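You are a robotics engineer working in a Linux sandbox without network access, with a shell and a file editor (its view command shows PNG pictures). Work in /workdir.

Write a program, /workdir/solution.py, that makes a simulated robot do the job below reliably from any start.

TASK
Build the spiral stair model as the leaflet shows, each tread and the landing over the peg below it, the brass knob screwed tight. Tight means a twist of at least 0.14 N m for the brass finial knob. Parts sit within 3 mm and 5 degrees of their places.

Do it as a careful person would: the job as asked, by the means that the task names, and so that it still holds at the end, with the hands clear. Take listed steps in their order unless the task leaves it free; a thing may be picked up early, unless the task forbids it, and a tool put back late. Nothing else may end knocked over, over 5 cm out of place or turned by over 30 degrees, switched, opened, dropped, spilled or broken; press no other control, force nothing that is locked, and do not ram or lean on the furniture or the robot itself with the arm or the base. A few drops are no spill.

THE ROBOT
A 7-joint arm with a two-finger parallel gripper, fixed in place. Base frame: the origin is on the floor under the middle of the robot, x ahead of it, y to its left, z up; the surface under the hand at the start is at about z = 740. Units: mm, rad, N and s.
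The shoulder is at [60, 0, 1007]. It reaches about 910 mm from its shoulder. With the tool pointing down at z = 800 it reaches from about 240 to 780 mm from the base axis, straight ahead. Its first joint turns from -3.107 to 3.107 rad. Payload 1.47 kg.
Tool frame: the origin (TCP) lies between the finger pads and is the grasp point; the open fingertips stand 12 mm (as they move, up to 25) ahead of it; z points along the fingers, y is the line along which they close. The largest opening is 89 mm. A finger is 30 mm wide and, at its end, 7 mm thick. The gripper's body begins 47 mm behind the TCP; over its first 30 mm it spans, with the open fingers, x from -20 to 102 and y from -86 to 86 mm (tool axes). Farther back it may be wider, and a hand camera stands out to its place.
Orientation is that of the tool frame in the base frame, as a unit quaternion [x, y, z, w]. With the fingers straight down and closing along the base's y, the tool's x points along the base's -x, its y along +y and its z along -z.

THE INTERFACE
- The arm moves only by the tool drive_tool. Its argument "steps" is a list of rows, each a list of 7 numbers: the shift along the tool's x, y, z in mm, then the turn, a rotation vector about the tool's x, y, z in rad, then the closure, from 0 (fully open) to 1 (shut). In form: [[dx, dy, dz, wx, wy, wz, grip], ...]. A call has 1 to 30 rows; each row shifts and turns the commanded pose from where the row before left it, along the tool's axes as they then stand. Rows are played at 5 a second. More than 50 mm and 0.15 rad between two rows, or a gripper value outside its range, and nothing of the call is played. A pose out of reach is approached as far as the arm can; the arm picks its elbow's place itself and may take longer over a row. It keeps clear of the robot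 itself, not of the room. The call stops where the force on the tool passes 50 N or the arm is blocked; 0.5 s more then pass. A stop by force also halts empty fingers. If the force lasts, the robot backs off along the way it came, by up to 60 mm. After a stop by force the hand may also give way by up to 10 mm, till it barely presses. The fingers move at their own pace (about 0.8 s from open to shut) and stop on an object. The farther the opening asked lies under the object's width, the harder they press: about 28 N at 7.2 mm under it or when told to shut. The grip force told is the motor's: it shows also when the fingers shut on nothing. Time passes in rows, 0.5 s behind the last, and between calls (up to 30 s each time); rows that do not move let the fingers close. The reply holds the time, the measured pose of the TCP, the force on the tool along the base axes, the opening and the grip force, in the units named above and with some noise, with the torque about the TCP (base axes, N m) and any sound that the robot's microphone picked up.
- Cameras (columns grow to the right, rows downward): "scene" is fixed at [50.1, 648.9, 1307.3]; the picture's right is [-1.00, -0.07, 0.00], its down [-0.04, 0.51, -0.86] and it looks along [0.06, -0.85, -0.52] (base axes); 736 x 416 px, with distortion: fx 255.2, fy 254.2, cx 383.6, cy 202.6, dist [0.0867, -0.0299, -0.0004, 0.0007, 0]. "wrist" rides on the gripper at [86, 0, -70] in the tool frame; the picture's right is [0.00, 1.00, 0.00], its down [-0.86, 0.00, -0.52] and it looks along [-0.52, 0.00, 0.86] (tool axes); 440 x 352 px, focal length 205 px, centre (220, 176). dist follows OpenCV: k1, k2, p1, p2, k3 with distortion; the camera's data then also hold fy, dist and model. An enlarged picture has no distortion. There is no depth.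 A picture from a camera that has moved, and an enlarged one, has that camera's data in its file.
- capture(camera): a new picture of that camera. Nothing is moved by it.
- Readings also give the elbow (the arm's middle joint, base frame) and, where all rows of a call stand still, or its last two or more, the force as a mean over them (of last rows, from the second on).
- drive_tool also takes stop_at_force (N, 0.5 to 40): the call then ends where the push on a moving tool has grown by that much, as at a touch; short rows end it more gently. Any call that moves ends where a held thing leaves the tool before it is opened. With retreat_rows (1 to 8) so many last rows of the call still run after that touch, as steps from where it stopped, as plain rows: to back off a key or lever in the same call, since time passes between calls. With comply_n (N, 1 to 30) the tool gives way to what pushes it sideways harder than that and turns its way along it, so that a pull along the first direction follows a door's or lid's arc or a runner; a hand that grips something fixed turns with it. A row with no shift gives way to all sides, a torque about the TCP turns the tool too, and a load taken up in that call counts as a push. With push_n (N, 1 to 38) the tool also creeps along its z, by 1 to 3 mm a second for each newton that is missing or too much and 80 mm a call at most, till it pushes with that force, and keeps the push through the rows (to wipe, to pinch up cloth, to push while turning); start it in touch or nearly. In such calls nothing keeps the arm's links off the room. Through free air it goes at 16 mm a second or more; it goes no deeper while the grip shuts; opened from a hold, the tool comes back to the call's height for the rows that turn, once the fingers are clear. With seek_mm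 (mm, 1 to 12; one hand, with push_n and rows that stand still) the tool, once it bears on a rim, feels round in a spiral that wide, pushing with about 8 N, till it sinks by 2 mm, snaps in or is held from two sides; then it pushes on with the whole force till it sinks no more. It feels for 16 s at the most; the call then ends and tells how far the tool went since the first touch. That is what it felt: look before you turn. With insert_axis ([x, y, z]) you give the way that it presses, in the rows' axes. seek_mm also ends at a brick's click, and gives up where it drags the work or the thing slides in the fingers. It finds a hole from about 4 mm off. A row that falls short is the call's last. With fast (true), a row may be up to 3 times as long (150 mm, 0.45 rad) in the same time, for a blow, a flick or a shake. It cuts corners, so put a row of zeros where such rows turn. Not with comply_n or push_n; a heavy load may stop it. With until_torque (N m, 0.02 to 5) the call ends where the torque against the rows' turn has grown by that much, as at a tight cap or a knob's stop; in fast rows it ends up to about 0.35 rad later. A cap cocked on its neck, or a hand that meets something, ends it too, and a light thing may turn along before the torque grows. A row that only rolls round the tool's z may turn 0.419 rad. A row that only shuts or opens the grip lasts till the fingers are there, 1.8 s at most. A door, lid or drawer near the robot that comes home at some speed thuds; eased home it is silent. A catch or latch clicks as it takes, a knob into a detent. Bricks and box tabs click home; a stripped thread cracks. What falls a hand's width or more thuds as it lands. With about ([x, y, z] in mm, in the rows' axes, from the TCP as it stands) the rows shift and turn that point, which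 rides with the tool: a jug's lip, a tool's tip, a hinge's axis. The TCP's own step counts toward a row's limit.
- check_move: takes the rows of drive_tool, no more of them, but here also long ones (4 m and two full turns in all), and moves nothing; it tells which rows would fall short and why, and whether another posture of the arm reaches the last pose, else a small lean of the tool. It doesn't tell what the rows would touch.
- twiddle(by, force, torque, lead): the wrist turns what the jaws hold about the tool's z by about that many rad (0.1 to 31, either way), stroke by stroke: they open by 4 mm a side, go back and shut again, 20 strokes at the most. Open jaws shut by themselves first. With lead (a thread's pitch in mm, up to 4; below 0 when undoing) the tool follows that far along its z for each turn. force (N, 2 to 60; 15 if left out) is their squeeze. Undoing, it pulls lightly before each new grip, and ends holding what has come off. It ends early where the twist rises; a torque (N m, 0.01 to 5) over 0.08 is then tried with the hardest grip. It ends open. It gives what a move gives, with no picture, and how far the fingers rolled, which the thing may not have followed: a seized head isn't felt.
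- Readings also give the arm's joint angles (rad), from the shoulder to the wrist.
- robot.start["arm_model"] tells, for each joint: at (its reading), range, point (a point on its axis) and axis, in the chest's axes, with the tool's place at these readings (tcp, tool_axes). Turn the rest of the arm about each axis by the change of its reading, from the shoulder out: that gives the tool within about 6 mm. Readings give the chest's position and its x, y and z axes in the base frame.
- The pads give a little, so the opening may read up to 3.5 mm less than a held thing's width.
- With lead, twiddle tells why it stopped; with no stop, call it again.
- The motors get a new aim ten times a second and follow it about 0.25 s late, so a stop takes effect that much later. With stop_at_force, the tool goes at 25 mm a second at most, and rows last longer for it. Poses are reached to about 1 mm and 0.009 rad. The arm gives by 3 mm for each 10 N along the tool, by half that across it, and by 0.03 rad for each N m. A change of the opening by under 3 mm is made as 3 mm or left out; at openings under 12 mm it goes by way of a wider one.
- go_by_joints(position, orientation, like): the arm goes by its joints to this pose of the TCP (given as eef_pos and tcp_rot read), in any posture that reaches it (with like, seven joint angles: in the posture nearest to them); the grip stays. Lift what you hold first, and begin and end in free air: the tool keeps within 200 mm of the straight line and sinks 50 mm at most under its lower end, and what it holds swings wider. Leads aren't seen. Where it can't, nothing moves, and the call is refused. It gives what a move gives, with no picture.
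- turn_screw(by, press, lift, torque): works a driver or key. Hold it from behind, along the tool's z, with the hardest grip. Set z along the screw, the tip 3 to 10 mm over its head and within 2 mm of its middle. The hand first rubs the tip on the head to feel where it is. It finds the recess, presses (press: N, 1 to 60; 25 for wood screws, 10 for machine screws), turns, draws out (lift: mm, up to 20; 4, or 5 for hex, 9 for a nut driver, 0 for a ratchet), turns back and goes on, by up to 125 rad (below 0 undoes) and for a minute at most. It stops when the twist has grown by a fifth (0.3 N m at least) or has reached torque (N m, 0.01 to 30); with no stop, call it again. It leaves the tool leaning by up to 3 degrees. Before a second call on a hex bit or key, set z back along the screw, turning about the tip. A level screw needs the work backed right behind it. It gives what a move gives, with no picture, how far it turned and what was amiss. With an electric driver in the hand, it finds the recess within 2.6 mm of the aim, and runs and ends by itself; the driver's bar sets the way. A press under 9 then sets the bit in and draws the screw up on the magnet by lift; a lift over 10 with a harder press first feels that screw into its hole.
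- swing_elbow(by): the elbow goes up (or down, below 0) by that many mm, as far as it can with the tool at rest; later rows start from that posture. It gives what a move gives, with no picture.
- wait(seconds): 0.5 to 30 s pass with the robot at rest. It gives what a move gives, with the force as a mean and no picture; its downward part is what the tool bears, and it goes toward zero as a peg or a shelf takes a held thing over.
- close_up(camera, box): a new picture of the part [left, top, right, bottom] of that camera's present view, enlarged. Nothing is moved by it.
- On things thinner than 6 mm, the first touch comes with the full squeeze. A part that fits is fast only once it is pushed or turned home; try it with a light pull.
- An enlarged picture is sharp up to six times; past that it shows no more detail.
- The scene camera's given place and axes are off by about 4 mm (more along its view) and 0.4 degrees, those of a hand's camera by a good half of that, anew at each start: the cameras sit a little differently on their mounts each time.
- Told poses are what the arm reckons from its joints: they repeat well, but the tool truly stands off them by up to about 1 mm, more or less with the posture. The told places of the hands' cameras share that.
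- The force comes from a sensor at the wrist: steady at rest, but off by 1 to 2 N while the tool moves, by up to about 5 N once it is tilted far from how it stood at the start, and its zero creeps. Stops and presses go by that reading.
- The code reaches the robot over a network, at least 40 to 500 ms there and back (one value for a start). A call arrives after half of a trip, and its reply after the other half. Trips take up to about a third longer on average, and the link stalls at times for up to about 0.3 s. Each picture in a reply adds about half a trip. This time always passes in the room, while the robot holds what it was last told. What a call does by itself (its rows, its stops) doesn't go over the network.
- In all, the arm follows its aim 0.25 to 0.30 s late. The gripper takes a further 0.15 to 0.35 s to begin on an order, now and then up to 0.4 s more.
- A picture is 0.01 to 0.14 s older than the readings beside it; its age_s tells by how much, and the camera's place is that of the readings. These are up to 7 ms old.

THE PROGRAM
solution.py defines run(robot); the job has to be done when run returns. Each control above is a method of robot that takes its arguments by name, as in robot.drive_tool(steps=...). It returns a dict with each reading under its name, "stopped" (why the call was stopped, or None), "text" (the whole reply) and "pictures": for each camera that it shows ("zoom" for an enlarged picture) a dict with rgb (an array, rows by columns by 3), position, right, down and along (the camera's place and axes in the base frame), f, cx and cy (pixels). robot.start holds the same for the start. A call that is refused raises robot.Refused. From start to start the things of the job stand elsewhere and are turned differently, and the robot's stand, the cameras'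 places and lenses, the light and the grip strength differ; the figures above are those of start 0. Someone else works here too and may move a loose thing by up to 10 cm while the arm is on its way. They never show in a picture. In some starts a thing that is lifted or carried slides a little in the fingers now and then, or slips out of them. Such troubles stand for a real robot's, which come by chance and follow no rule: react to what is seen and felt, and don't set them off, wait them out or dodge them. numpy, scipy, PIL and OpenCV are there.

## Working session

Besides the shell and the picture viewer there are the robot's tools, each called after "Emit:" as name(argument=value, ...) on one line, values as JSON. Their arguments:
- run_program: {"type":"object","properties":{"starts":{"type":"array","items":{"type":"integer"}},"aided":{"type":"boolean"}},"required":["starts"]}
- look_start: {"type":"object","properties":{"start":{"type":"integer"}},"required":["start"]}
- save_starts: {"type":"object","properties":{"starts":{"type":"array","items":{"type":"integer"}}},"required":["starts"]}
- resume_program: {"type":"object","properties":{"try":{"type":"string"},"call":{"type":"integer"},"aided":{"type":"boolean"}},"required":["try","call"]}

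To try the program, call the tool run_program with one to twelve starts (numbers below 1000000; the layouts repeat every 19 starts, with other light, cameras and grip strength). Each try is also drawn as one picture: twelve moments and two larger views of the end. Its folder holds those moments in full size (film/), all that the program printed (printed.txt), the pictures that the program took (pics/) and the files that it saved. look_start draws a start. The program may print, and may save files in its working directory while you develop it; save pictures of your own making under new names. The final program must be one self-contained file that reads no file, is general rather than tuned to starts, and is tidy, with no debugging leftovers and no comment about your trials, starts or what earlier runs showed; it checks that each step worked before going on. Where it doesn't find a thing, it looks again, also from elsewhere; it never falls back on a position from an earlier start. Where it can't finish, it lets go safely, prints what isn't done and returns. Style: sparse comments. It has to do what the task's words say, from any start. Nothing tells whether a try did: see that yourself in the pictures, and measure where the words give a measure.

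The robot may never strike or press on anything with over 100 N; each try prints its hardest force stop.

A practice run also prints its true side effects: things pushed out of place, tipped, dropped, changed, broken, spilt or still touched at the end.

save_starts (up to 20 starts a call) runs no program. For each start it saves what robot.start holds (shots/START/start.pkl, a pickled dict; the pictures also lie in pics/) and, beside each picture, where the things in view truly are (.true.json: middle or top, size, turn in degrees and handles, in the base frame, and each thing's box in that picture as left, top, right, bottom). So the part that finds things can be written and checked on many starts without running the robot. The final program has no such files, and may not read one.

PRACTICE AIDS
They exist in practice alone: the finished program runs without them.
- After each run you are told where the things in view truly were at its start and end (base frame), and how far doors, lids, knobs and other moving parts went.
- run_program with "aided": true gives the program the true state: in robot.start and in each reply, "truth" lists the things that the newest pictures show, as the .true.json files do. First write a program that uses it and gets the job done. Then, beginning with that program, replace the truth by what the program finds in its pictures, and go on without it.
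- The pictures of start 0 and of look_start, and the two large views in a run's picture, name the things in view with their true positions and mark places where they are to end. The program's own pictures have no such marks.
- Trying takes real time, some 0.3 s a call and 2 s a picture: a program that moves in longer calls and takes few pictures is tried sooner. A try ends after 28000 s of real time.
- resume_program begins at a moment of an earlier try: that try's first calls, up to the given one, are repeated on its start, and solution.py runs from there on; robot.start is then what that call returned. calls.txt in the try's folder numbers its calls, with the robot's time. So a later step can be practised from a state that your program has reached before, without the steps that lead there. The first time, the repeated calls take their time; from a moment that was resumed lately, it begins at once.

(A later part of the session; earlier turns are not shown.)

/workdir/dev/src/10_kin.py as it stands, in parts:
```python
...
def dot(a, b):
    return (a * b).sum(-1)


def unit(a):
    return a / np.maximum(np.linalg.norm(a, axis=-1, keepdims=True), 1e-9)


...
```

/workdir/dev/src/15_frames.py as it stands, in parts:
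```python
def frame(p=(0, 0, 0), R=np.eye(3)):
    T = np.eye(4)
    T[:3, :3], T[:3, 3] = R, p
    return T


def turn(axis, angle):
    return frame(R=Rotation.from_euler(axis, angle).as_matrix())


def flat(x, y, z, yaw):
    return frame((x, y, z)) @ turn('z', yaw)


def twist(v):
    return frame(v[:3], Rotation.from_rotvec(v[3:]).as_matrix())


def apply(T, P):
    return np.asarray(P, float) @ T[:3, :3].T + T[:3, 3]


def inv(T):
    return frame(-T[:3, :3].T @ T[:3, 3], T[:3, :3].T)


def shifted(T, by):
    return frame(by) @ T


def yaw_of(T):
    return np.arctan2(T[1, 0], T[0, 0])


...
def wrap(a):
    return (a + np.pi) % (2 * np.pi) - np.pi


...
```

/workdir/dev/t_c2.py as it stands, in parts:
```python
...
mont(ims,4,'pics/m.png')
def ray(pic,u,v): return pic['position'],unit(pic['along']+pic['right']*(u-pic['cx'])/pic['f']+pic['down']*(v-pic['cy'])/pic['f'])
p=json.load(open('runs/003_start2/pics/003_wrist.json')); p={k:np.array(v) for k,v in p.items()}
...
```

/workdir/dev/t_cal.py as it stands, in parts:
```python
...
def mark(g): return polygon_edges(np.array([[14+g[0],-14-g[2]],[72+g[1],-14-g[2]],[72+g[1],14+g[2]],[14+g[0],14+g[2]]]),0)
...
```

View /workdir/pics/m.png

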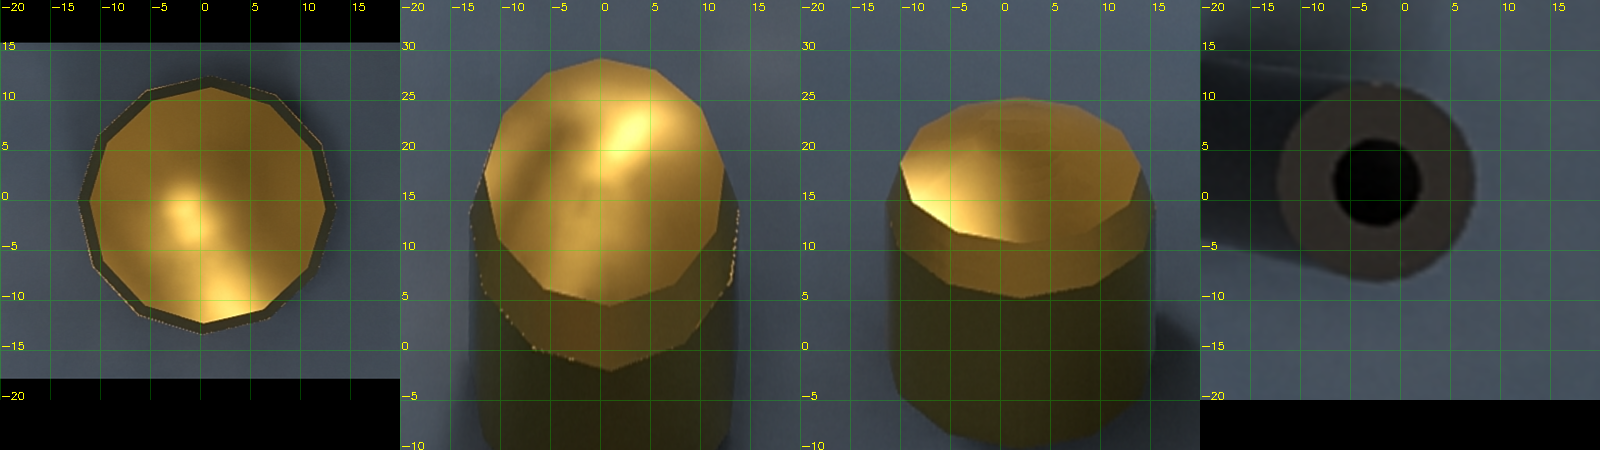

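```bash
cd /workdir; cat > dev/src/00_head.py <<'EOF'
"""Builds the spiral stair model: twelve treads, the landing, the sleeve and the knob."""
import itertools

import cv2
import numpy as np
from scipy.spatial.transform import Rotation


class Trouble(Exception):
    """A step did not work out."""


EOF
cat > dev/src/20_parts.py <<'EOF'


# ---- The kit (mm). A part's frame lies at the bottom of its post hole, with x along the part.

BASE_RADIUS, BASE_HEIGHT = 78.0, 16.0
POST_RADIUS, POST_HEIGHT = 4.0, 233.0
HOLE_RADIUS, PEG_HEIGHT = 4.5, 7.0
STEP_ANGLE = np.radians(24)
PEG = 34 * np.array([np.cos(STEP_ANGLE / 2), np.sin(STEP_ANGLE / 2)])
THREAD_PITCH, TIGHT = 1.25, 0.14
MARK = np.array([[16.0, -14], [74, -14], [74, 14], [16, 14]])
STRIP = np.array([[42, -11.5], [77, -11.5], [77, -8.5], [42, -8.5]])


def ring(radius, n):
    a = np.arange(n) * 2 * np.pi / n
    return radius * np.stack([np.cos(a), np.sin(a)], 1)


def at_height(xy, z):
    return np.column_stack([xy, np.full(len(xy), float(z))])


def polygon_edges(corners, z, dark_outside=True, spacing=2.0):
    """Edge samples as rows of point, tangent and the direction to the darker side."""
    rows = []
    for a, b in zip(corners, np.roll(corners, -1, 0)):
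        n = max(1, round(np.linalg.norm(b - a) / spacing))
        t = unit(b - a)
        d = np.array([t[1], -t[0]]) * (1 if dark_outside else -1)
        rows += [[*(a + (b - a) * (k + 0.5) / n), z, *t, 0, *d, 0] for k in range(n)]
    return np.array(rows)


def circle_edges(centre, radius, z, dark_outside=True, n=20):
    out = at_height(ring(1, n), 0)
    return np.hstack([[*centre, z] + radius * out, np.cross([0, 0, 1], out), out if dark_outside else -out])


def outline_edges(view, T, vertices, dark_outside):
    """Edge samples along the silhouette of a convex body."""
    uv = view.project(apply(T, vertices)).astype(np.float32)
    hull = vertices[cv2.convexHull(uv, returnPoints=False)[:, 0]]
    rows = []
    for a, b in zip(hull, np.roll(hull, -1, 0)):
        n = max(1, round(np.linalg.norm(b - a) / 1.5))
        rows += [[*(a + (b - a) * (k + 0.5) / n), *unit(b - a)] for k in range(n)]
    rows = np.array(rows)
    out = unit(rows[:, :3] - vertices.mean(0))
    return np.hstack([rows, out if dark_outside else -out])


def slab_points(outline, height):
    """Points on the top and round the sides of a prism."""
    rim = polygon_edges(outline, height, spacing=4)[:, :2]
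    low, high = outline.min(0), outline.max(0)
    grid = itertools.product(np.arange(low[0] + 4, high[0], 7), np.arange(low[1] + 4, high[1], 7))
    inner = [p for p in grid if cv2.pointPolygonTest(outline.astype(np.float32), p, False) > 0]
    return np.vstack([at_height(np.vstack([outline, rim, inner]), height), at_height(rim, height / 3)])


class Kind:
    def __init__(self, name, outline, height, colour, width):
        self.name, self.outline, self.height, self.colour, self.width = name, outline, height, colour, width
        self.vertices = np.vstack([at_height(outline, 0), at_height(outline, height)])
        self.points = slab_points(outline, height)
        self.middle = (self.vertices.min(0) + self.vertices.max(0)) / 2
        self.half = np.ptp(self.vertices, axis=0) / 2
        self.round = self.half[0] < 20


class Slab(Kind):
    def __init__(self, name, outline, colour, width, pegged):
        super().__init__(name, outline, 15.0, colour, width)
        self.top = np.vstack([polygon_edges(outline, 15), circle_edges((0, 0), HOLE_RADIUS, 15, False),
                              circle_edges(PEG * [1, -1], 3.1, 15, False, 16)])
        if pegged:
            self.top = np.vstack([self.top, polygon_edges(STRIP, 15, False, 1.5)])
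            self.points = np.vstack([self.points, at_height(PEG + ring(2.5, 4), 15 + PEG_HEIGHT)])

    def edges(self, view, T):
        return [(self.top, view.red)]


class Sleeve(Kind):
    def edges(self, view, T):
        rim = circle_edges((0, 0), 10, self.height, n=32)
        near = rim[rim[:, 6:] @ apply(inv(T), view.eye) > 30]
        hole = circle_edges((0, 0), HOLE_RADIUS, self.height, False)
        return [(outline_edges(view, T, self.vertices, False), view.green), (np.vstack([hole, near]), 2 * view.red)]


class Knob(Kind):
    def edges(self, view, T):
        body = np.vstack([at_height(self.outline, 0), at_height(self.outline, 15), at_height(ring(12, 12), 19), [0, 0, 21]])
        return [(outline_edges(view, T, body, True), view.gold)]


NOSE = ring(14, 16)[4:13]
TREAD = Slab('tread', np.vstack([[80, -14], [80, 14], NOSE]), 'wood', 28, True)
LANDING = Slab('landing', np.vstack([[80, -14], [80, 40], [22, 40], NOSE[1:]]), 'white', 54, False)
SLEEVE = Sleeve('sleeve', ring(10, 32), 28.0, 'black', 20)
KNOB = Knob('knob', ring(13.5, 12), 21.0, 'brass', 26)
ORDER = [TREAD] * 12 + [LANDING, SLEEVE, KNOB]


class Part:
    def __init__(self, kind, pose):
        self.kind, self.pose = kind, pose
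        self.middle = apply(pose, kind.middle)
        self.points = apply(pose, kind.points)
EOF
cat > dev/src/25_body.py <<'EOF'


# ---- The robot's shape, as rounded boxes: rows of centre, half size and rounding.

OPEN = 89.0
CAMERA = frame((85.75, 0, -70.95), np.array([[0, 1, 0], [-0.8558, 0, -0.5173], [-0.5173, 0, 0.8558]]).T)


def fingertip(opening):
    """How far the fingertips stand ahead of the TCP."""
    return np.sqrt(50 ** 2 - (opening / 2 - 11) ** 2) - 24.8


def box(x, y, z):
    spans = np.array([x, y, z], float)
    return [*spans.mean(1), *np.abs(spans[:, 1] - spans[:, 0]) / 2, 0]


def balls(a, b, n):
    return [[*s[:3], 0, 0, 0, s[3]] for s in np.linspace(a, b, n)]


def finger_boxes(opening):
    y, t = opening / 2, fingertip(opening)
    side = [((-15, 15), (y, y + 7), (t - 15, t)), ((-16, 16), (y, y + 14), (t - 45, t - 15)),
            ((-14, 14), (y, y + 22), (t - 55, t - 32)), ((-12, 12), (y + 5, y + 37), (t - 75, t - 47)),
            ((-10, 10), (y + 10, min(y + 52, 87)), (t - 100, t - 62))]
    return np.array([box(xs, s * np.array(ys), zs) for xs, ys, zs in side for s in (1, -1)])


HAND_BOXES = np.array([box((-27, 29), (-52, 52), (-85, -45)), box((-36, 37), (-50, 50), (-150, -85)),
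                       box((-30, 30), (-58, 58), (-176, -150)), box((-58, -25), (-20, 20), (-120, -79)),
                       box((72, 113), (-17, 17), (-102, -55)), box((35, 85), (-7, 7), (-126, -85))])
FOREARM_BOXES = np.array(balls((0, -25, 0, 42), (0, -58, 0, 44), 2) + balls((0, -66, -35, 40), (0, -68, -100, 38), 3)
                         + balls((0, -55, -135, 40), (0, -10, -185, 44), 3) + balls((0, 0, -215, 46), (0, 0, -340, 55), 5)
                         + balls((0, -22, -40, 37), (0, -8, -150, 38), 5))
WRIST_BOXES = np.array(balls((0, 5, 0, 42), (-76, 0, 0, 45), 4) + balls((-76, 0, 25, 42), (-76, 0, 85, 39), 4)
                       + [[-40, 0, 28, 0, 0, 0, 36]])


def box_corners(b):
    return b[:3] + b[3:6] * np.array(list(itertools.product((-1, 1), repeat=3)))


def gap(origins, axes, boxes, obstacles, far=45.0):
    """Least distance between boxes, at one or more poses, and obstacles (rows of point and radius)."""
    origins, axes = np.reshape(origins, (-1, 3)), np.reshape(axes, (-1, 3, 3))
    size = boxes[:, 3:6] + boxes[:, 6:] + far
    low, high = (boxes[:, :3] - size).min(0), (boxes[:, :3] + size).max(0)
    centres, radius = origins + axes @ ((low + high) / 2), np.linalg.norm(high - low) / 2
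    near = obstacles[((obstacles[:, :3] > centres.min(0) - radius) & (obstacles[:, :3] < centres.max(0) + radius)).all(1)]
    local = (near[:, :3] - origins[:, None]) @ axes
    which = np.nonzero(((local > low) & (local < high)).all(-1))
    if not len(which[0]):
        return far
    out = np.abs(local[which][:, None] - boxes[:, :3]).astype(np.float32) - boxes[:, 3:6].astype(np.float32)
    distance = np.linalg.norm(np.maximum(out, 0), axis=-1) + np.minimum(out.max(-1), 0) - boxes[:, 6]
    return min(far, float((distance.min(1) - near[which[1], 3]).min()))


def lowest(origins, axes, boxes):
    origins, up = np.reshape(origins, (-1, 3)), np.reshape(axes, (-1, 3, 3))[:, 2]
    return float((origins[:, 2:] + up @ boxes[:, :3].T - np.abs(up) @ boxes[:, 3:6].T).min())
EOF
cat > dev/src/30_vision.py <<'EOF'


# ---- Seeing


def table_tint(pic):
    """Red against blue of the table top, from a picture that is mostly of it."""
    L = np.log(pic['rgb'][:200].astype(np.float32) + 6)
    tint = L[..., 0] - L[..., 2]
    return float(np.median(tint[tint < np.percentile(tint, 15) + 0.12]))


class View:
    """A picture with its camera, corrected by the measured error of the camera's mount."""

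    def __init__(self, pic, mount, tint):
        self.f, self.centre = pic['f'], np.array([pic['cx'], pic['cy']]) - 0.5
        self.told = frame(pic['position'], np.stack([pic['right'], pic['down'], pic['along']], 1))
        self.tool = self.told @ inv(CAMERA)
        self.set_mount(mount)
        rgb = pic['rgb'].astype(np.float32)
        self.shape = rgb.shape[:2]
        self.free = np.ones(self.shape, np.uint8)
        L = np.log(cv2.GaussianBlur(rgb, (0, 0), 0.7) + 6)
        table = np.abs(L[..., 0] - L[..., 2] - tint) < 0.12
        ref = np.median(L[table], 0) if table.mean() > 0.02 else 4.6 + np.array([tint / 2, 0, -tint / 2])
        L -= ref.astype(np.float32)
        self.tones = np.dstack([L[..., 0] - L[..., 2], L[..., 0] - L[..., 1], L[..., 1]])
        level = cv2.GaussianBlur(rgb, (0, 0), 0.5) / np.exp(ref).astype(np.float32)
        self.red, self.green = level[..., 0], level[..., 1]
        self.gold = level[..., 0] + level[..., 1] - 2 * level[..., 2]
        self.yellow = 2 * (L[..., 1] - L[..., 2])

    def set_mount(self, mount):
        self.pose = self.told @ twist(mount)
        self.eye = self.pose[:3, 3]

    def project(self, P):
        c = (P - self.eye) @ self.pose[:3, :3]
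        return self.centre + self.f * c[..., :2] / np.maximum(c[..., 2:], 5.0)

    def on_plane(self, uv, z):
        ray = self.pose[:3, :3] @ [*(np.asarray(uv) - self.centre) / self.f, 1]
        return self.eye + ray * (z - self.eye[2]) / min(ray[2], -1e-3)

    def inside(self, uv, border=2):
        return (uv > border).all(-1) & (uv < np.array(self.shape[::-1]) - 1 - border).all(-1)

    def sample(self, image, uv):
        uv = np.clip(uv, -9, 9999).astype(np.float32)
        return cv2.remap(image, uv[..., 0], uv[..., 1], cv2.INTER_LINEAR, borderMode=cv2.BORDER_REPLICATE)

    def hide(self, P):
        """Marks the picture of a convex body as not to be searched."""
        if ((P - self.eye) @ self.pose[:3, 2]).min() > 5:
            cv2.fillConvexPoly(self.free, cv2.convexHull(np.round(self.project(P)).astype(np.int32)), 0)

    def sees(self, P):
        uv = self.project(P)
        flat_uv = uv.reshape(-1, 2).round().astype(int).clip(0, np.array(self.shape[::-1]) - 1)
        return self.inside(uv) & (self.free[flat_uv[:, 1], flat_uv[:, 0]] > 0).reshape(uv.shape[:-1])

    def colours(self, P):
        """Masks of the colour classes at a grid of points."""
        warm, reddish, light = np.moveaxis(self.sample(self.tones, self.project(P)), -1, 0)
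        seen = self.sees(P)
        brassy = reddish < 0.37 * warm
        masks = dict(table=(np.abs(warm) < 0.2) & (light > -0.7), wood=(warm > 0.75) & ~brassy & (light > -0.45),
                     white=(warm > 0.25) & (warm < 0.7) & (light > 0.2), brass=(warm > 0.6) & brassy,
                     black=(warm < 0.6) & (light < -0.65), base=(warm > 0.22) & (warm < 0.62) & (light < -0.25))
        return {'seen': seen, **{name: mask & seen for name, mask in masks.items()}}


def match_edges(view, T, edges, image, reach):
    """Looks across each edge, up to reach mm, for the place where the image falls the most."""
    P, along, dark = apply(T, edges[:, :3]), edges[:, 3:6] @ T[:3, :3].T, edges[:, 6:] @ T[:3, :3].T
    uv = view.project(P)
    t = unit(view.project(P + 0.2 * along) - uv)
    n = np.stack([t[:, 1], -t[:, 0]], 1)
    n *= np.sign(dot(n, view.project(P + 0.2 * dark) - uv))[:, None]
    scale = view.f / np.median(np.linalg.norm(P - view.eye, axis=1))
    width = max(reach * scale, 1.5)
    s = np.arange(-np.ceil(width) - 2, np.ceil(width) + 2.1, 0.5)
    line = uv[:, None] + s[None, :, None] * n[:, None]
    profile = sum(view.sample(image, line + k * t[:, None]) for k in (-1, 0, 1)) / 3
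    fall = profile[:, :-4] + profile[:, 1:-3] - profile[:, 3:-1] - profile[:, 4:]
    s = s[2:-2]
    peak = (fall[:, 1:-1] >= fall[:, :-2]) & (fall[:, 1:-1] > fall[:, 2:])
    merit = np.where(peak, np.minimum(fall[:, 1:-1], 0.8) * np.exp(-0.5 * (s[1:-1] / width) ** 2), 0)
    k, i = merit.argmax(1) + 1, np.arange(len(P))
    a, b, c = fall[i, k - 1], fall[i, k], fall[i, k + 1]
    offset = s[k] + 0.25 * np.clip((a - c) / np.minimum(a - 2 * b + c, -1e-6), -1, 1)
    found = uv + offset[:, None] * n
    seen = view.sees(P)
    weight = np.clip((b - 0.1) / 0.2, 0, 1) * (merit.max(1) > 0) * seen * view.inside(found)
    return dict(points=edges[:, :3], normal=n, found=found, weight=weight, seen=seen,
                spread=np.full(len(P), max(width / 3, 0.5)), scale=scale)


def misses(view, T, match):
    return dot(view.project(apply(T, match['points'])) - match['found'], match['normal'])


def solve(errors, matches, x, prior, rounds=3):
    """Robust Gauss-Newton on errors(x), with x drawn to zero by its prior spread."""
    weight, spread = (np.concatenate([m[key] for m in matches]) for key in ('weight', 'spread'))
    for _ in range(rounds):
        r = errors(x)
        J = np.stack([(errors(x + 1e-4 * e) - r) / 1e-4 for e in np.eye(len(x))], 1)
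        w = 0.3 * weight / (spread ** 2 + r ** 2)
        x = x - np.linalg.solve(J.T @ (J * w[:, None]) + np.diag(prior ** -2.0), J.T @ (w * r) + x / prior ** 2)
    return x


def agreement(errors, matches):
    """Share of the edge samples in view that lie on an edge of the picture."""
    weight, seen = (np.concatenate([m[key] for m in matches]) for key in ('weight', 'seen'))
    near = np.abs(errors) < np.concatenate([np.full(len(m['seen']), 0.6 + 0.25 * m['scale']) for m in matches])
    return float((np.minimum(2 * weight, 1) * near).sum() / max(seen.sum(), 0.6 * len(seen)))


LYING = np.array([8, 8, 1e-3, 1e-5, 1e-5, 0.2])
LOOSE = np.array([5, 5, 5, 0.15, 0.15, 0.15])


def fit_pose(view, kind, T, prior, reaches=(5, 3, 1.5, 0.8, 0.5), about=None):
    """Moves a part's model from pose T onto its edges in the picture."""
    pivot = frame(kind.middle if about is None else about)
    prior = np.append(prior, 0.2)

    def pose(x):
        return T @ pivot @ twist(x[:6]) @ inv(pivot)

    def errors(x):
        now = pose(x)
        return np.concatenate([misses(view, now, m) for m in matches]) + x[6]

    x = np.zeros(7)
    for reach in reaches:
        matches = [match_edges(view, pose(x), edges, image, reach) for edges, image in kind.edges(view, pose(x))]
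        x = solve(errors, matches, x, prior, 2)
    return pose(x), agreement(errors(x), matches)


class Grid:
    """A map of the table at 2 mm a cell; rows run along x."""
    CELL = 2.0

    def __init__(self, x, y):
        self.corner = np.array([x[0], y[0]], float)
        self.xy = np.stack(np.meshgrid(np.arange(*x, self.CELL), np.arange(*y, self.CELL), indexing='ij'), -1)

    def at(self, z):
        return np.dstack([self.xy, np.full(self.xy.shape[:2], z)])

    def place(self, row, column):
        return self.corner + self.CELL * np.array([row, column])

    def cells(self, xy):
        index = np.round((np.asarray(xy)[..., :2] - self.corner) / self.CELL).astype(int)
        return tuple(np.moveaxis(index.clip(0, np.array(self.xy.shape[:2]) - 1), -1, 0))


def disc(diameter):
    n = int(diameter / Grid.CELL) | 1
    return cv2.getStructuringElement(cv2.MORPH_ELLIPSE, (n, n))


def correlate(image, kernel):
    return cv2.filter2D(image.astype(np.float32), -1, kernel.astype(np.float32) / kernel.sum(), borderType=cv2.BORDER_CONSTANT)


def stencil(kind, yaw, size=33):
    xy = apply(turn('z', yaw), at_height(kind.outline, 0) - kind.middle)[:, 1::-1] / Grid.CELL + size
    return cv2.fillPoly(np.zeros((2 * size + 1,) * 2, np.uint8), [np.round(xy * 16).astype(np.int32)], 1, shift=4)


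def blobs(mask, least_area):
    n, labels, stats, centres = cv2.connectedComponentsWithStats(mask.astype(np.uint8))
    return [(labels == i, stats[i], centres[i]) for i in range(1, n) if stats[i, 4] * Grid.CELL ** 2 >= least_area]


def on_table(blob, colours, least=0.4):
    """Whether table top shows round a blob."""
    blob = blob.astype(np.uint8)
    around = (cv2.dilate(blob, disc(56)) > cv2.dilate(blob, disc(16))) & colours['seen']
    return (colours['table'] & around).sum() >= least * max(around.sum(), 1)


def guess_slabs(view, grid, kind, z):
    colours = view.colours(grid.at(z + kind.height))
    area = cv2.contourArea(kind.outline.astype(np.float32))
    mask = cv2.morphologyEx(colours[kind.colour].astype(np.uint8), cv2.MORPH_CLOSE, disc(10))
    yaws = np.radians(np.arange(0, 180 if kind is TREAD else 360, 7.5))
    stencils = [stencil(kind, yaw) for yaw in yaws]
    for blob, (left, top, w, h, size), _ in blobs(mask, 0.3 * area):
        if size * Grid.CELL ** 2 > 6 * area or not on_table(blob, colours, 0.25):
            continue
        top, left = max(top - 12, 0), max(left - 12, 0)
        window = np.s_[top:top + h + 24, left:left + w + 24]
        evidence = np.where(colours['seen'][window], 1.5 * mask[window] - 0.5, 0.5)
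        scores = np.stack([correlate(evidence, s) for s in stencils])
        while scores.max() > 0.62:
            k, row, column = np.unravel_index(scores.argmax(), scores.shape)
            middle = flat(*grid.place(top + row, left + column), z, yaws[k])
            yield [middle @ turn('z', flip) @ frame(-kind.middle * [1, 1, 0]) for flip in ((0, np.pi) if kind is TREAD else (0,))]
            taken = np.zeros(evidence.shape, np.uint8)
            taken[row, column] = 1
            evidence[cv2.dilate(taken, stencils[k][::-1, ::-1]) > 0] = -0.5
            scores = np.stack([correlate(evidence, s) for s in stencils])


def guess_rounds(view, grid, kind, z):
    colours = view.colours(grid.at(z + kind.height / 2))
    mask = cv2.morphologyEx(colours[kind.colour].astype(np.uint8), cv2.MORPH_CLOSE, disc(6))
    for blob, stats, centre in blobs(cv2.morphologyEx(mask, cv2.MORPH_OPEN, disc(12)), 170):
        if stats[4] * Grid.CELL ** 2 < 2000 and on_table(blob, colours):
            yield [flat(*grid.place(*centre[::-1]), z, yaw) for yaw in ((0, 0.17, 0.35) if kind is KNOB else (0,))]


def find_parts(view, grid, z):
    found = []
    for kind in (TREAD, LANDING, SLEEVE, KNOB):
        for guesses in (guess_rounds if kind.round else guess_slabs)(view, grid, kind, z):
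            pose, quality = max((fit_pose(view, kind, T, LYING) for T in guesses), key=lambda fit: fit[1])
            if quality > 0.45:
                found.append((Part(kind, pose), quality))
    return found


def find_base(views, grid, z):
    """Rough pose of the base: on its top, at the post, with x along the white mark."""
    colours = [view.colours(grid.at(z + BASE_HEIGHT)) for view in views]
    seen = np.maximum(sum(c['seen'].astype(float) for c in colours), 1)
    dark, table = (sum(c[name].astype(float) for c in colours) / seen for name in ('base', 'table'))
    inner = np.pad(disc(2 * BASE_RADIUS), 12)
    outer = disc(2 * BASE_RADIUS + 48) - inner
    score = correlate(dark, inner) * np.minimum(correlate(table, outer), 0.5)
    if score.max() < 0.25:
        return None
    centre = grid.place(*np.unravel_index(score.argmax(), score.shape))
    inside = np.array([(x, y, 0) for x in range(20, 72, 4) for y in range(-12, 13, 4)], float)

    def brightness(yaw):
        P = apply(flat(*centre, z + BASE_HEIGHT, yaw), inside)[None]
        return sum((np.clip(view.sample(view.green, view.project(P)), 0, 1.2) * view.sees(P)).sum() for view in views) / \
            max(sum(view.sees(P).sum() for view in views), 1)

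    return flat(*centre, z + BASE_HEIGHT, max(np.radians(np.arange(0, 360, 2)), key=brightness))


def base_edges(view, T):
    eye = apply(inv(T), view.eye)
    rim = circle_edges((0, 0), BASE_RADIUS, 0, False, 120)
    far_rim = rim[rim[:, 6:] @ eye > -BASE_RADIUS + 10]
    tangents = np.arctan2(eye[1], eye[0]) + np.arccos(POST_RADIUS / max(np.hypot(*eye[:2]), 5)) * np.array([1, -1])
    post = np.array([[POST_RADIUS * np.cos(a), POST_RADIUS * np.sin(a), z, 0, 0, 1, np.cos(a), np.sin(a), 0]
                     for a in tangents for z in np.arange(POST_HEIGHT - 110, POST_HEIGHT - 14, 2.0)])
    return [(polygon_edges(MARK, 0), view.red), (far_rim, view.green), (post, view.yellow)]


def fit_base(views, base, mount_spread, reaches):
    """Pose of the base and error of the camera's mount, from pictures taken all round the post."""
    def pose(x):
        return shifted(base, x[6:9]) @ turn('z', x[9])

    def errors(x):
        for view in views:
            view.set_mount(x[:6])
        now = pose(x)
        return np.concatenate([misses(m['view'], now, m) + x[10 + m['set']] for m in matches])

    x = np.zeros(13)
    prior = np.array([*mount_spread, 10, 10, 0.3, 0.1, 0.3, 0.3, 1.0])
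    for reach in reaches:
        matches = [dict(match_edges(view, pose(x), edges, image, reach), view=view, set=k)
                   for view in views for k, (edges, image) in enumerate(base_edges(view, pose(x)))]
        for m in matches:
            m['spread'] = np.maximum(m['spread'], 0.3 * m['scale'])
        x = solve(errors, matches, x, prior)
    return pose(x), x[:6], agreement(errors(x), matches)
EOF
cat > dev/t_det.py <<'EOF'
import sys,pickle,json,time;sys.path.insert(0,'dev')
for f in ('00_head','10_kin','15_frames','20_parts','25_body','30_vision'): exec(open(f'dev/src/{f}.py').read())
np.set_printoptions(precision=2, suppress=True, linewidth=150)
G=Grid((220,1020),(-640,820))
for i in range(19):
    s=pickle.load(open(f'shots/{i}/start.pkl','rb')); pic=s['pictures']['wrist']
    T=json.load(open(f'shots/{i}/pics/000_wrist.true.json'))['things']
    t0=time.time()
    v=View(pic,np.zeros(6),table_tint(pic))
    for b in finger_boxes(89): v.hide(apply(v.tool,box_corners(b+[0,0,0,2,2,2,0])))
    B=find_base([v],G,740)
    if B is not None:
        v.hide(apply(B,np.vstack([at_height(ring(79,24),0),at_height(ring(79,24),-16)])))
        v.hide(apply(B,np.vstack([at_height(ring(7,8),0),at_height(ring(7,8),235)])))
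    F=find_parts(v,G,740)
    out=[]
    for p,q in F:
        c=[t for t in T if p.kind.name in t['name']]
        t=min(c,key=lambda t:np.linalg.norm(np.array(t['centre'][:2])-p.middle[:2])) if c else None
        d=np.linalg.norm(np.array(t['centre'][:2])-p.middle[:2]) if t else 999
        a=0 if p.kind.round or not t else abs(np.degrees(wrap(yaw_of(p.pose)-np.radians(t['yaw']))))
        out.append(f"{p.kind.name[0]}{q*100:.0f}"+(f"!{d:.0f}/{a:.0f}" if d>9 or a>5 else ''))
    print(i,None if B is None else (B[:2,3],np.degrees(yaw_of(B)).round()),len(F),len(T),' '.join(out),round(time.time()-t0,1))
o=pickle.load(open('runs/008_start5/out.pkl','rb'))
tint=table_tint(o[1][0])
V=[View(p,np.zeros(6),tint) for a in o for p in a[:2]]
for z in (755,756,758,760):
    B,m,q=fit_base(V,flat(606,97,z,0.6),[2.5]*3+[0.005]*3,(6,4,2.5,1.5,1,0.6)); print(B[:3,3],np.degrees(yaw_of(B)),m[:3],m[3:]*1000,q)
    for v in V: v.set_mount(np.zeros(6))
EOF
python3 dev/t_det.py
```

```text
0 (array([598.,  44.]), np.float64(36.0)) 9 15 t80 t87 t82 t82 t82 t77 t65 l100 k62 1.2
1 (array([598., -54.]), np.float64(36.0)) 12 15 t89 t88 t88 t86 t85 t82 t81 t76 t78 t77 l98 k47 1.3
2 (array([602., 150.]), np.float64(34.0)) 14 15 t100 t97 t100 t89 t87 t87 t88 t87 t87 t87 t90 t83 s79 k100 1.2
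3 (array([600., 138.]), np.float64(38.0)) 18 15 t88 t87!9/0 t96!12/0 t84 t72 t89!16/0 t76 t77!13/1 t80!12/1 t80 t81 l97 l52!726/25 l51!807/24 l47!559/31 l45!346/120 s79!14/0 k56 2.1
4 (array([604., 200.]), np.float64(34.0)) 16 15 t90 t78 t86 t86 t86 t87 t85 t79 t77 t48!6/17 t72 t67 l96 l70!203/50 l70!203/50 s74 2.0
5 None 13 15 t96 t93 t89 t95 t98 t87 t84 t84 t76 t73 l100 s82 k57 1.1
6 (array([600., -52.]), np.float64(34.0)) 11 15 t90 t94 t88 t88 t87 t81 t85 t80 t83 l89 s78 1.4
7 (array([602.,   0.]), np.float64(30.0)) 12 15 t86 t87 t88 t87 t86 t82 t82 t83 t83 t73 s81 k56 1.2
8 (array([602., -52.]), np.float64(34.0)) 12 15 t87 t88 t87 t88 t86 t81 t69 t76 t73 t73 l93 k52 1.5
9 (array([602.,  94.]), np.float64(38.0)) 12 15 t98 t86 t82 t86 t87 t87 t83 t80 t73 t70 l97 k55 1.6
10 (array([600., 100.]), np.float64(36.0)) 15 15 t88 t89 t90 t90 t85 t86 t63 t78 t51 t83 t75 t87 l100 s77 k56 1.6
11 (array([598.,  48.]), np.float64(34.0)) 15 15 t100 t99 t98 t99 t92 t93 t88 t86 t86 t73 t88 l95 l45!379/9 l64!523/17 k78 1.9
12 (array([602., 106.]), np.float64(28.0)) 13 15 t87 t90 t88 t86 t79 t83 t81 t84 t78 t79 l99 s82 k65 1.8
13 (array([600., -46.]), np.float64(32.0)) 12 15 t87 t75 t79 t81 t69 t80 t74 t70 t67 t63 s76 k67 1.1
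14 (array([602., 144.]), np.float64(38.0)) 15 15 t83 t87 t77 t77 t72 t71 t74 t75 t70 t67 t69 t70 l94 s74 k46 1.7
15 None 12 15 t86 t82 t85 t81 t84 t82 t79 t62 t71 t74 s79 k62 1.2
16 (array([604.,  62.]), np.float64(30.0)) 10 15 t98 t100 t92 t87 t79!9/0 t88 t59!11/1 l94!10/0 s81 k60 1.4
17 (array([602., 150.]), np.float64(36.0)) 10 15 t94 t83 t90 t86 t81 t65 t76 t83 l100 s82 1.4
18 (array([602.,  46.]), np.float64(36.0)) 12 15 t95 t85 t79 t78 t78 t84 t81 t76 t68 l92 s87 k53 1.3
[604.71 100.41 755.09] 36.15508261499186 [ 1.39 -3.94 -1.07] [-7.82  3.33  1.16] 0.8224885073012439
[604.71 100.4  755.88] 36.14569728506735 [ 1.39 -3.76 -0.91] [-7.74  3.26  1.26] 0.8121602227798054
[604.7  100.36 757.92] 36.13586041716013 [ 1.39 -3.06 -0.27] [-6.64  3.2   1.33] 0.8034650181926268
[604.69 100.31 760.03] 36.158064214990375 [ 1.34 -1.18  0.63] [-2.42  3.31  1.41] 0.8040787260828958
```

```bash
cd /workdir; ls; ls dev dev/src; wc -l dev/src/*; cat dev/src/00_head.py dev/src/10_kin.py dev/src/15_frames.py dev/src/20_parts.py dev/src/25_body.py
```

```text
dev
pics
runs
shots
solution.py
start0
dev:
base.py
bases.pkl
exp1.py
kin.py
maps.py
mont.py
src
t_arm.py
t_c2.py
t_cal.py
t_col.py
t_det.py
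t_kin.py

dev/src:
00_head.py
10_kin.py
15_frames.py
20_parts.py
25_body.py
30_vision.py
   12 dev/src/00_head.py
   67 dev/src/10_kin.py
   51 dev/src/15_frames.py
  111 dev/src/20_parts.py
   63 dev/src/25_body.py
  281 dev/src/30_vision.py
  585 total
"""Builds the spiral stair model: twelve treads, the landing, the sleeve and the knob."""
import itertools

import cv2
import numpy as np
from scipy.spatial.transform import Rotation


class Trouble(Exception):
    """A step did not work out."""


SHOULDER = np.array([60.0, 0.0, 1007.0])
UPPER, UPPER_OFF, FORE, FORE_OFF, WRIST_OFF, HAND = 293.0, 52.5, 342.5, 77.5, 76.0, 246.8
Q_MIN = np.array([-3.054, -2.024, -3.054, -0.052, -3.054, -1.658, -3.054])
Q_MAX = np.array([3.054, 2.059, 3.054, 3.159, 3.054, 3.106, 3.054])


def dot(a, b):
    return (a * b).sum(-1)


def unit(a):
    return a / np.maximum(np.linalg.norm(a, axis=-1, keepdims=True), 1e-9)


def spin(v, axis, angle):
    """Turns v about an axis that is square to it."""
    return v * np.cos(angle)[..., None] + np.cross(axis, v) * np.sin(angle)[..., None]


def angle_about(a, b, axis):
    return np.arctan2(dot(np.cross(a, b), axis), dot(a, b))


def forward(q):
    """Frames (origin, axes) of the forearm, the wrist link and the tool."""
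    q = np.moveaxis(np.asarray(q, float), -1, 0)
    up = np.array([0.0, 0.0, 1.0])
    a2 = spin(np.array([0.0, 1.0, 0.0]), up, q[0])
    a3 = spin(up, a2, q[1])
    a4 = spin(a2, a3, q[2])
    elbow = SHOULDER + UPPER * a3 + UPPER_OFF * np.cross(a4, a3)
    a5 = spin(a3, a4, q[3])
    wrist = elbow + FORE * a5 - FORE_OFF * np.cross(a4, a5)
    a6 = spin(a4, a5, q[4])
    z = spin(a5, a6, q[5])
    out = np.cross(z, a6)
    x = spin(out, z, q[6])
    return ((wrist, np.stack([np.cross(a6, a5), a6, a5], -1)),
            (wrist, np.stack([-out, a6, z], -1)),
            (wrist + WRIST_OFF * out + HAND * z, np.stack([x, np.cross(z, x), z], -1)))


def inverse(p, R, q7):
    """All postures for a tool pose, four for each angle of the last joint; NaN where there is none."""
    q7 = np.asarray(q7, float)[:, None, None]
    sign6, sign2 = np.array([1.0, -1.0])[:, None], np.array([1.0, -1.0])
    z = R[:, 2]
    out = spin(R[:, 0], z, -q7)
    a6 = np.cross(out, z)
    wrist = p - HAND * z - WRIST_OFF * out
    d = np.linalg.norm(wrist - SHOULDER, axis=-1)
    line = unit(wrist - SHOULDER)
    l1, l2 = np.hypot(UPPER, UPPER_OFF), np.hypot(FORE, FORE_OFF)
    with np.errstate(invalid='ignore'):
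        at_wrist = np.arccos((d * d + l2 * l2 - l1 * l1) / (2 * d * l2)) + np.arctan2(FORE_OFF, FORE)
        at_shoulder = np.arccos((d * d + l1 * l1 - l2 * l2) / (2 * d * l1)) + np.arctan2(UPPER_OFF, UPPER)
        a, b = dot(out, line), dot(z, line)
        q6 = np.arctan2(a, b) + sign6 * np.arccos(np.cos(at_wrist) / np.hypot(a, b))
    q6 = (q6 + np.pi) % (2 * np.pi) - np.pi
    a5 = spin(z, a6, -q6)
    a4 = unit(np.cross(line, a5))
    a3 = spin(line, a4, -at_shoulder)
    q1 = np.arctan2(sign2 * a3[..., 1], sign2 * a3[..., 0])
    q2 = sign2 * np.arccos(np.clip(a3[..., 2], -1, 1))
    q3 = angle_about(np.stack([-np.sin(q1), np.cos(q1), 0 * q1], -1), a4, a3)
    q = np.broadcast_arrays(q1, q2, q3, at_wrist + at_shoulder, angle_about(a4, a6, a5), q6, q7)
    return np.stack(q, -1).reshape(-1, 7)


def frame(p=(0, 0, 0), R=np.eye(3)):
    T = np.eye(4)
    T[:3, :3], T[:3, 3] = R, p
    return T


def turn(axis, angle):
    return frame(R=Rotation.from_euler(axis, angle).as_matrix())


def flat(x, y, z, yaw):
    return frame((x, y, z)) @ turn('z', yaw)


def twist(v):
    return frame(v[:3], Rotation.from_rotvec(v[3:]).as_matrix())


def apply(T, P):
    return np.asarray(P, float) @ T[:3, :3].T + T[:3, 3]


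def inv(T):
    return frame(-T[:3, :3].T @ T[:3, 3], T[:3, :3].T)


def shifted(T, by):
    return frame(by) @ T


def yaw_of(T):
    return np.arctan2(T[1, 0], T[0, 0])


def tilt_of(T):
    return np.arccos(np.clip(T[2, 2], -1, 1))


def wrap(a):
    return (a + np.pi) % (2 * np.pi) - np.pi


def rotvec(T):
    return Rotation.from_matrix(T[:3, :3]).as_rotvec()


def hand_at(p, yaw, lean=0.0):
    """Tool pose with the camera on the side of yaw, and the wrist leaning to that side."""
    return flat(*p, yaw) @ turn('y', lean) @ turn('x', np.pi)


# ---- The kit (mm). A part's frame lies at the bottom of its post hole, with x along the part.

BASE_RADIUS, BASE_HEIGHT = 78.0, 16.0
POST_RADIUS, POST_HEIGHT = 4.0, 233.0
HOLE_RADIUS, PEG_HEIGHT = 4.5, 7.0
STEP_ANGLE = np.radians(24)
PEG = 34 * np.array([np.cos(STEP_ANGLE / 2), np.sin(STEP_ANGLE / 2)])
THREAD_PITCH, TIGHT = 1.25, 0.14
MARK = np.array([[16.0, -14], [74, -14], [74, 14], [16, 14]])
STRIP = np.array([[42, -11.5], [77, -11.5], [77, -8.5], [42, -8.5]])


def ring(radius, n):
    a = np.arange(n) * 2 * np.pi / n
    return radius * np.stack([np.cos(a), np.sin(a)], 1)


def at_height(xy, z):
    return np.column_stack([xy, np.full(len(xy), float(z))])


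def polygon_edges(corners, z, dark_outside=True, spacing=2.0):
    """Edge samples as rows of point, tangent and the direction to the darker side."""
    rows = []
    for a, b in zip(corners, np.roll(corners, -1, 0)):
        n = max(1, round(np.linalg.norm(b - a) / spacing))
        t = unit(b - a)
        d = np.array([t[1], -t[0]]) * (1 if dark_outside else -1)
        rows += [[*(a + (b - a) * (k + 0.5) / n), z, *t, 0, *d, 0] for k in range(n)]
    return np.array(rows)


def circle_edges(centre, radius, z, dark_outside=True, n=20):
    out = at_height(ring(1, n), 0)
    return np.hstack([[*centre, z] + radius * out, np.cross([0, 0, 1], out), out if dark_outside else -out])


def outline_edges(view, T, vertices, dark_outside):
    """Edge samples along the silhouette of a convex body."""
    uv = view.project(apply(T, vertices)).astype(np.float32)
    hull = vertices[cv2.convexHull(uv, returnPoints=False)[:, 0]]
    rows = []
    for a, b in zip(hull, np.roll(hull, -1, 0)):
        n = max(1, round(np.linalg.norm(b - a) / 1.5))
        rows += [[*(a + (b - a) * (k + 0.5) / n), *unit(b - a)] for k in range(n)]
    rows = np.array(rows)
    out = unit(rows[:, :3] - vertices.mean(0))
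    return np.hstack([rows, out if dark_outside else -out])


def slab_points(outline, height):
    """Points on the top and round the sides of a prism."""
    rim = polygon_edges(outline, height, spacing=4)[:, :2]
    low, high = outline.min(0), outline.max(0)
    grid = itertools.product(np.arange(low[0] + 4, high[0], 7), np.arange(low[1] + 4, high[1], 7))
    inner = [p for p in grid if cv2.pointPolygonTest(outline.astype(np.float32), p, False) > 0]
    return np.vstack([at_height(np.vstack([outline, rim, inner]), height), at_height(rim, height / 3)])


class Kind:
    def __init__(self, name, outline, height, colour, width):
        self.name, self.outline, self.height, self.colour, self.width = name, outline, height, colour, width
        self.vertices = np.vstack([at_height(outline, 0), at_height(outline, height)])
        self.points = slab_points(outline, height)
        self.middle = (self.vertices.min(0) + self.vertices.max(0)) / 2
        self.half = np.ptp(self.vertices, axis=0) / 2
        self.round = self.half[0] < 20


class Slab(Kind):
    def __init__(self, name, outline, colour, width, pegged):
        super().__init__(name, outline, 15.0, colour, width)
        self.top = np.vstack([polygon_edges(outline, 15), circle_edges((0, 0), HOLE_RADIUS, 15, False),
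                              circle_edges(PEG * [1, -1], 3.1, 15, False, 16)])
        if pegged:
            self.top = np.vstack([self.top, polygon_edges(STRIP, 15, False, 1.5)])
            self.points = np.vstack([self.points, at_height(PEG + ring(2.5, 4), 15 + PEG_HEIGHT)])

    def edges(self, view, T):
        return [(self.top, view.red)]


class Sleeve(Kind):
    def edges(self, view, T):
        rim = circle_edges((0, 0), 10, self.height, n=32)
        near = rim[rim[:, 6:] @ apply(inv(T), view.eye) > 30]
        hole = circle_edges((0, 0), HOLE_RADIUS, self.height, False)
        return [(outline_edges(view, T, self.vertices, False), view.green), (np.vstack([hole, near]), 2 * view.red)]


class Knob(Kind):
    def edges(self, view, T):
        body = np.vstack([at_height(self.outline, 0), at_height(self.outline, 15), at_height(ring(12, 12), 19), [0, 0, 21]])
        return [(outline_edges(view, T, body, True), view.gold)]


NOSE = ring(14, 16)[4:13]
TREAD = Slab('tread', np.vstack([[80, -14], [80, 14], NOSE]), 'wood', 28, True)
LANDING = Slab('landing', np.vstack([[80, -14], [80, 40], [22, 40], NOSE[1:]]), 'white', 54, False)
SLEEVE = Sleeve('sleeve', ring(10, 32), 28.0, 'black', 20)
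KNOB = Knob('knob', ring(13.5, 12), 21.0, 'brass', 26)
ORDER = [TREAD] * 12 + [LANDING, SLEEVE, KNOB]


class Part:
    def __init__(self, kind, pose):
        self.kind, self.pose = kind, pose
        self.middle = apply(pose, kind.middle)
        self.points = apply(pose, kind.points)


# ---- The robot's shape, as rounded boxes: rows of centre, half size and rounding.

OPEN = 89.0
CAMERA = frame((85.75, 0, -70.95), np.array([[0, 1, 0], [-0.8558, 0, -0.5173], [-0.5173, 0, 0.8558]]).T)


def fingertip(opening):
    """How far the fingertips stand ahead of the TCP."""
    return np.sqrt(50 ** 2 - (opening / 2 - 11) ** 2) - 24.8


def box(x, y, z):
    spans = np.array([x, y, z], float)
    return [*spans.mean(1), *np.abs(spans[:, 1] - spans[:, 0]) / 2, 0]


def balls(a, b, n):
    return [[*s[:3], 0, 0, 0, s[3]] for s in np.linspace(a, b, n)]


def finger_boxes(opening):
    y, t = opening / 2, fingertip(opening)
    side = [((-15, 15), (y, y + 7), (t - 15, t)), ((-16, 16), (y, y + 14), (t - 45, t - 15)),
            ((-14, 14), (y, y + 22), (t - 55, t - 32)), ((-12, 12), (y + 5, y + 37), (t - 75, t - 47)),
            ((-10, 10), (y + 10, min(y + 52, 87)), (t - 100, t - 62))]
    return np.array([box(xs, s * np.array(ys), zs) for xs, ys, zs in side for s in (1, -1)])


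HAND_BOXES = np.array([box((-27, 29), (-52, 52), (-85, -45)), box((-36, 37), (-50, 50), (-150, -85)),
                       box((-30, 30), (-58, 58), (-176, -150)), box((-58, -25), (-20, 20), (-120, -79)),
                       box((72, 113), (-17, 17), (-102, -55)), box((35, 85), (-7, 7), (-126, -85))])
FOREARM_BOXES = np.array(balls((0, -25, 0, 42), (0, -58, 0, 44), 2) + balls((0, -66, -35, 40), (0, -68, -100, 38), 3)
                         + balls((0, -55, -135, 40), (0, -10, -185, 44), 3) + balls((0, 0, -215, 46), (0, 0, -340, 55), 5)
                         + balls((0, -22, -40, 37), (0, -8, -150, 38), 5))
WRIST_BOXES = np.array(balls((0, 5, 0, 42), (-76, 0, 0, 45), 4) + balls((-76, 0, 25, 42), (-76, 0, 85, 39), 4)
                       + [[-40, 0, 28, 0, 0, 0, 36]])


def box_corners(b):
    return b[:3] + b[3:6] * np.array(list(itertools.product((-1, 1), repeat=3)))


def gap(origins, axes, boxes, obstacles, far=45.0):
    """Least distance between boxes, at one or more poses, and obstacles (rows of point and radius)."""
    origins, axes = np.reshape(origins, (-1, 3)), np.reshape(axes, (-1, 3, 3))
    size = boxes[:, 3:6] + boxes[:, 6:] + far
    low, high = (boxes[:, :3] - size).min(0), (boxes[:, :3] + size).max(0)
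    centres, radius = origins + axes @ ((low + high) / 2), np.linalg.norm(high - low) / 2
    near = obstacles[((obstacles[:, :3] > centres.min(0) - radius) & (obstacles[:, :3] < centres.max(0) + radius)).all(1)]
    local = (near[:, :3] - origins[:, None]) @ axes
    which = np.nonzero(((local > low) & (local < high)).all(-1))
    if not len(which[0]):
        return far
    out = np.abs(local[which][:, None] - boxes[:, :3]).astype(np.float32) - boxes[:, 3:6].astype(np.float32)
    distance = np.linalg.norm(np.maximum(out, 0), axis=-1) + np.minimum(out.max(-1), 0) - boxes[:, 6]
    return min(far, float((distance.min(1) - near[which[1], 3]).min()))


def lowest(origins, axes, boxes):
    origins, up = np.reshape(origins, (-1, 3)), np.reshape(axes, (-1, 3, 3))[:, 2]
    return float((origins[:, 2:] + up @ boxes[:, :3].T - np.abs(up) @ boxes[:, 3:6].T).min())
```

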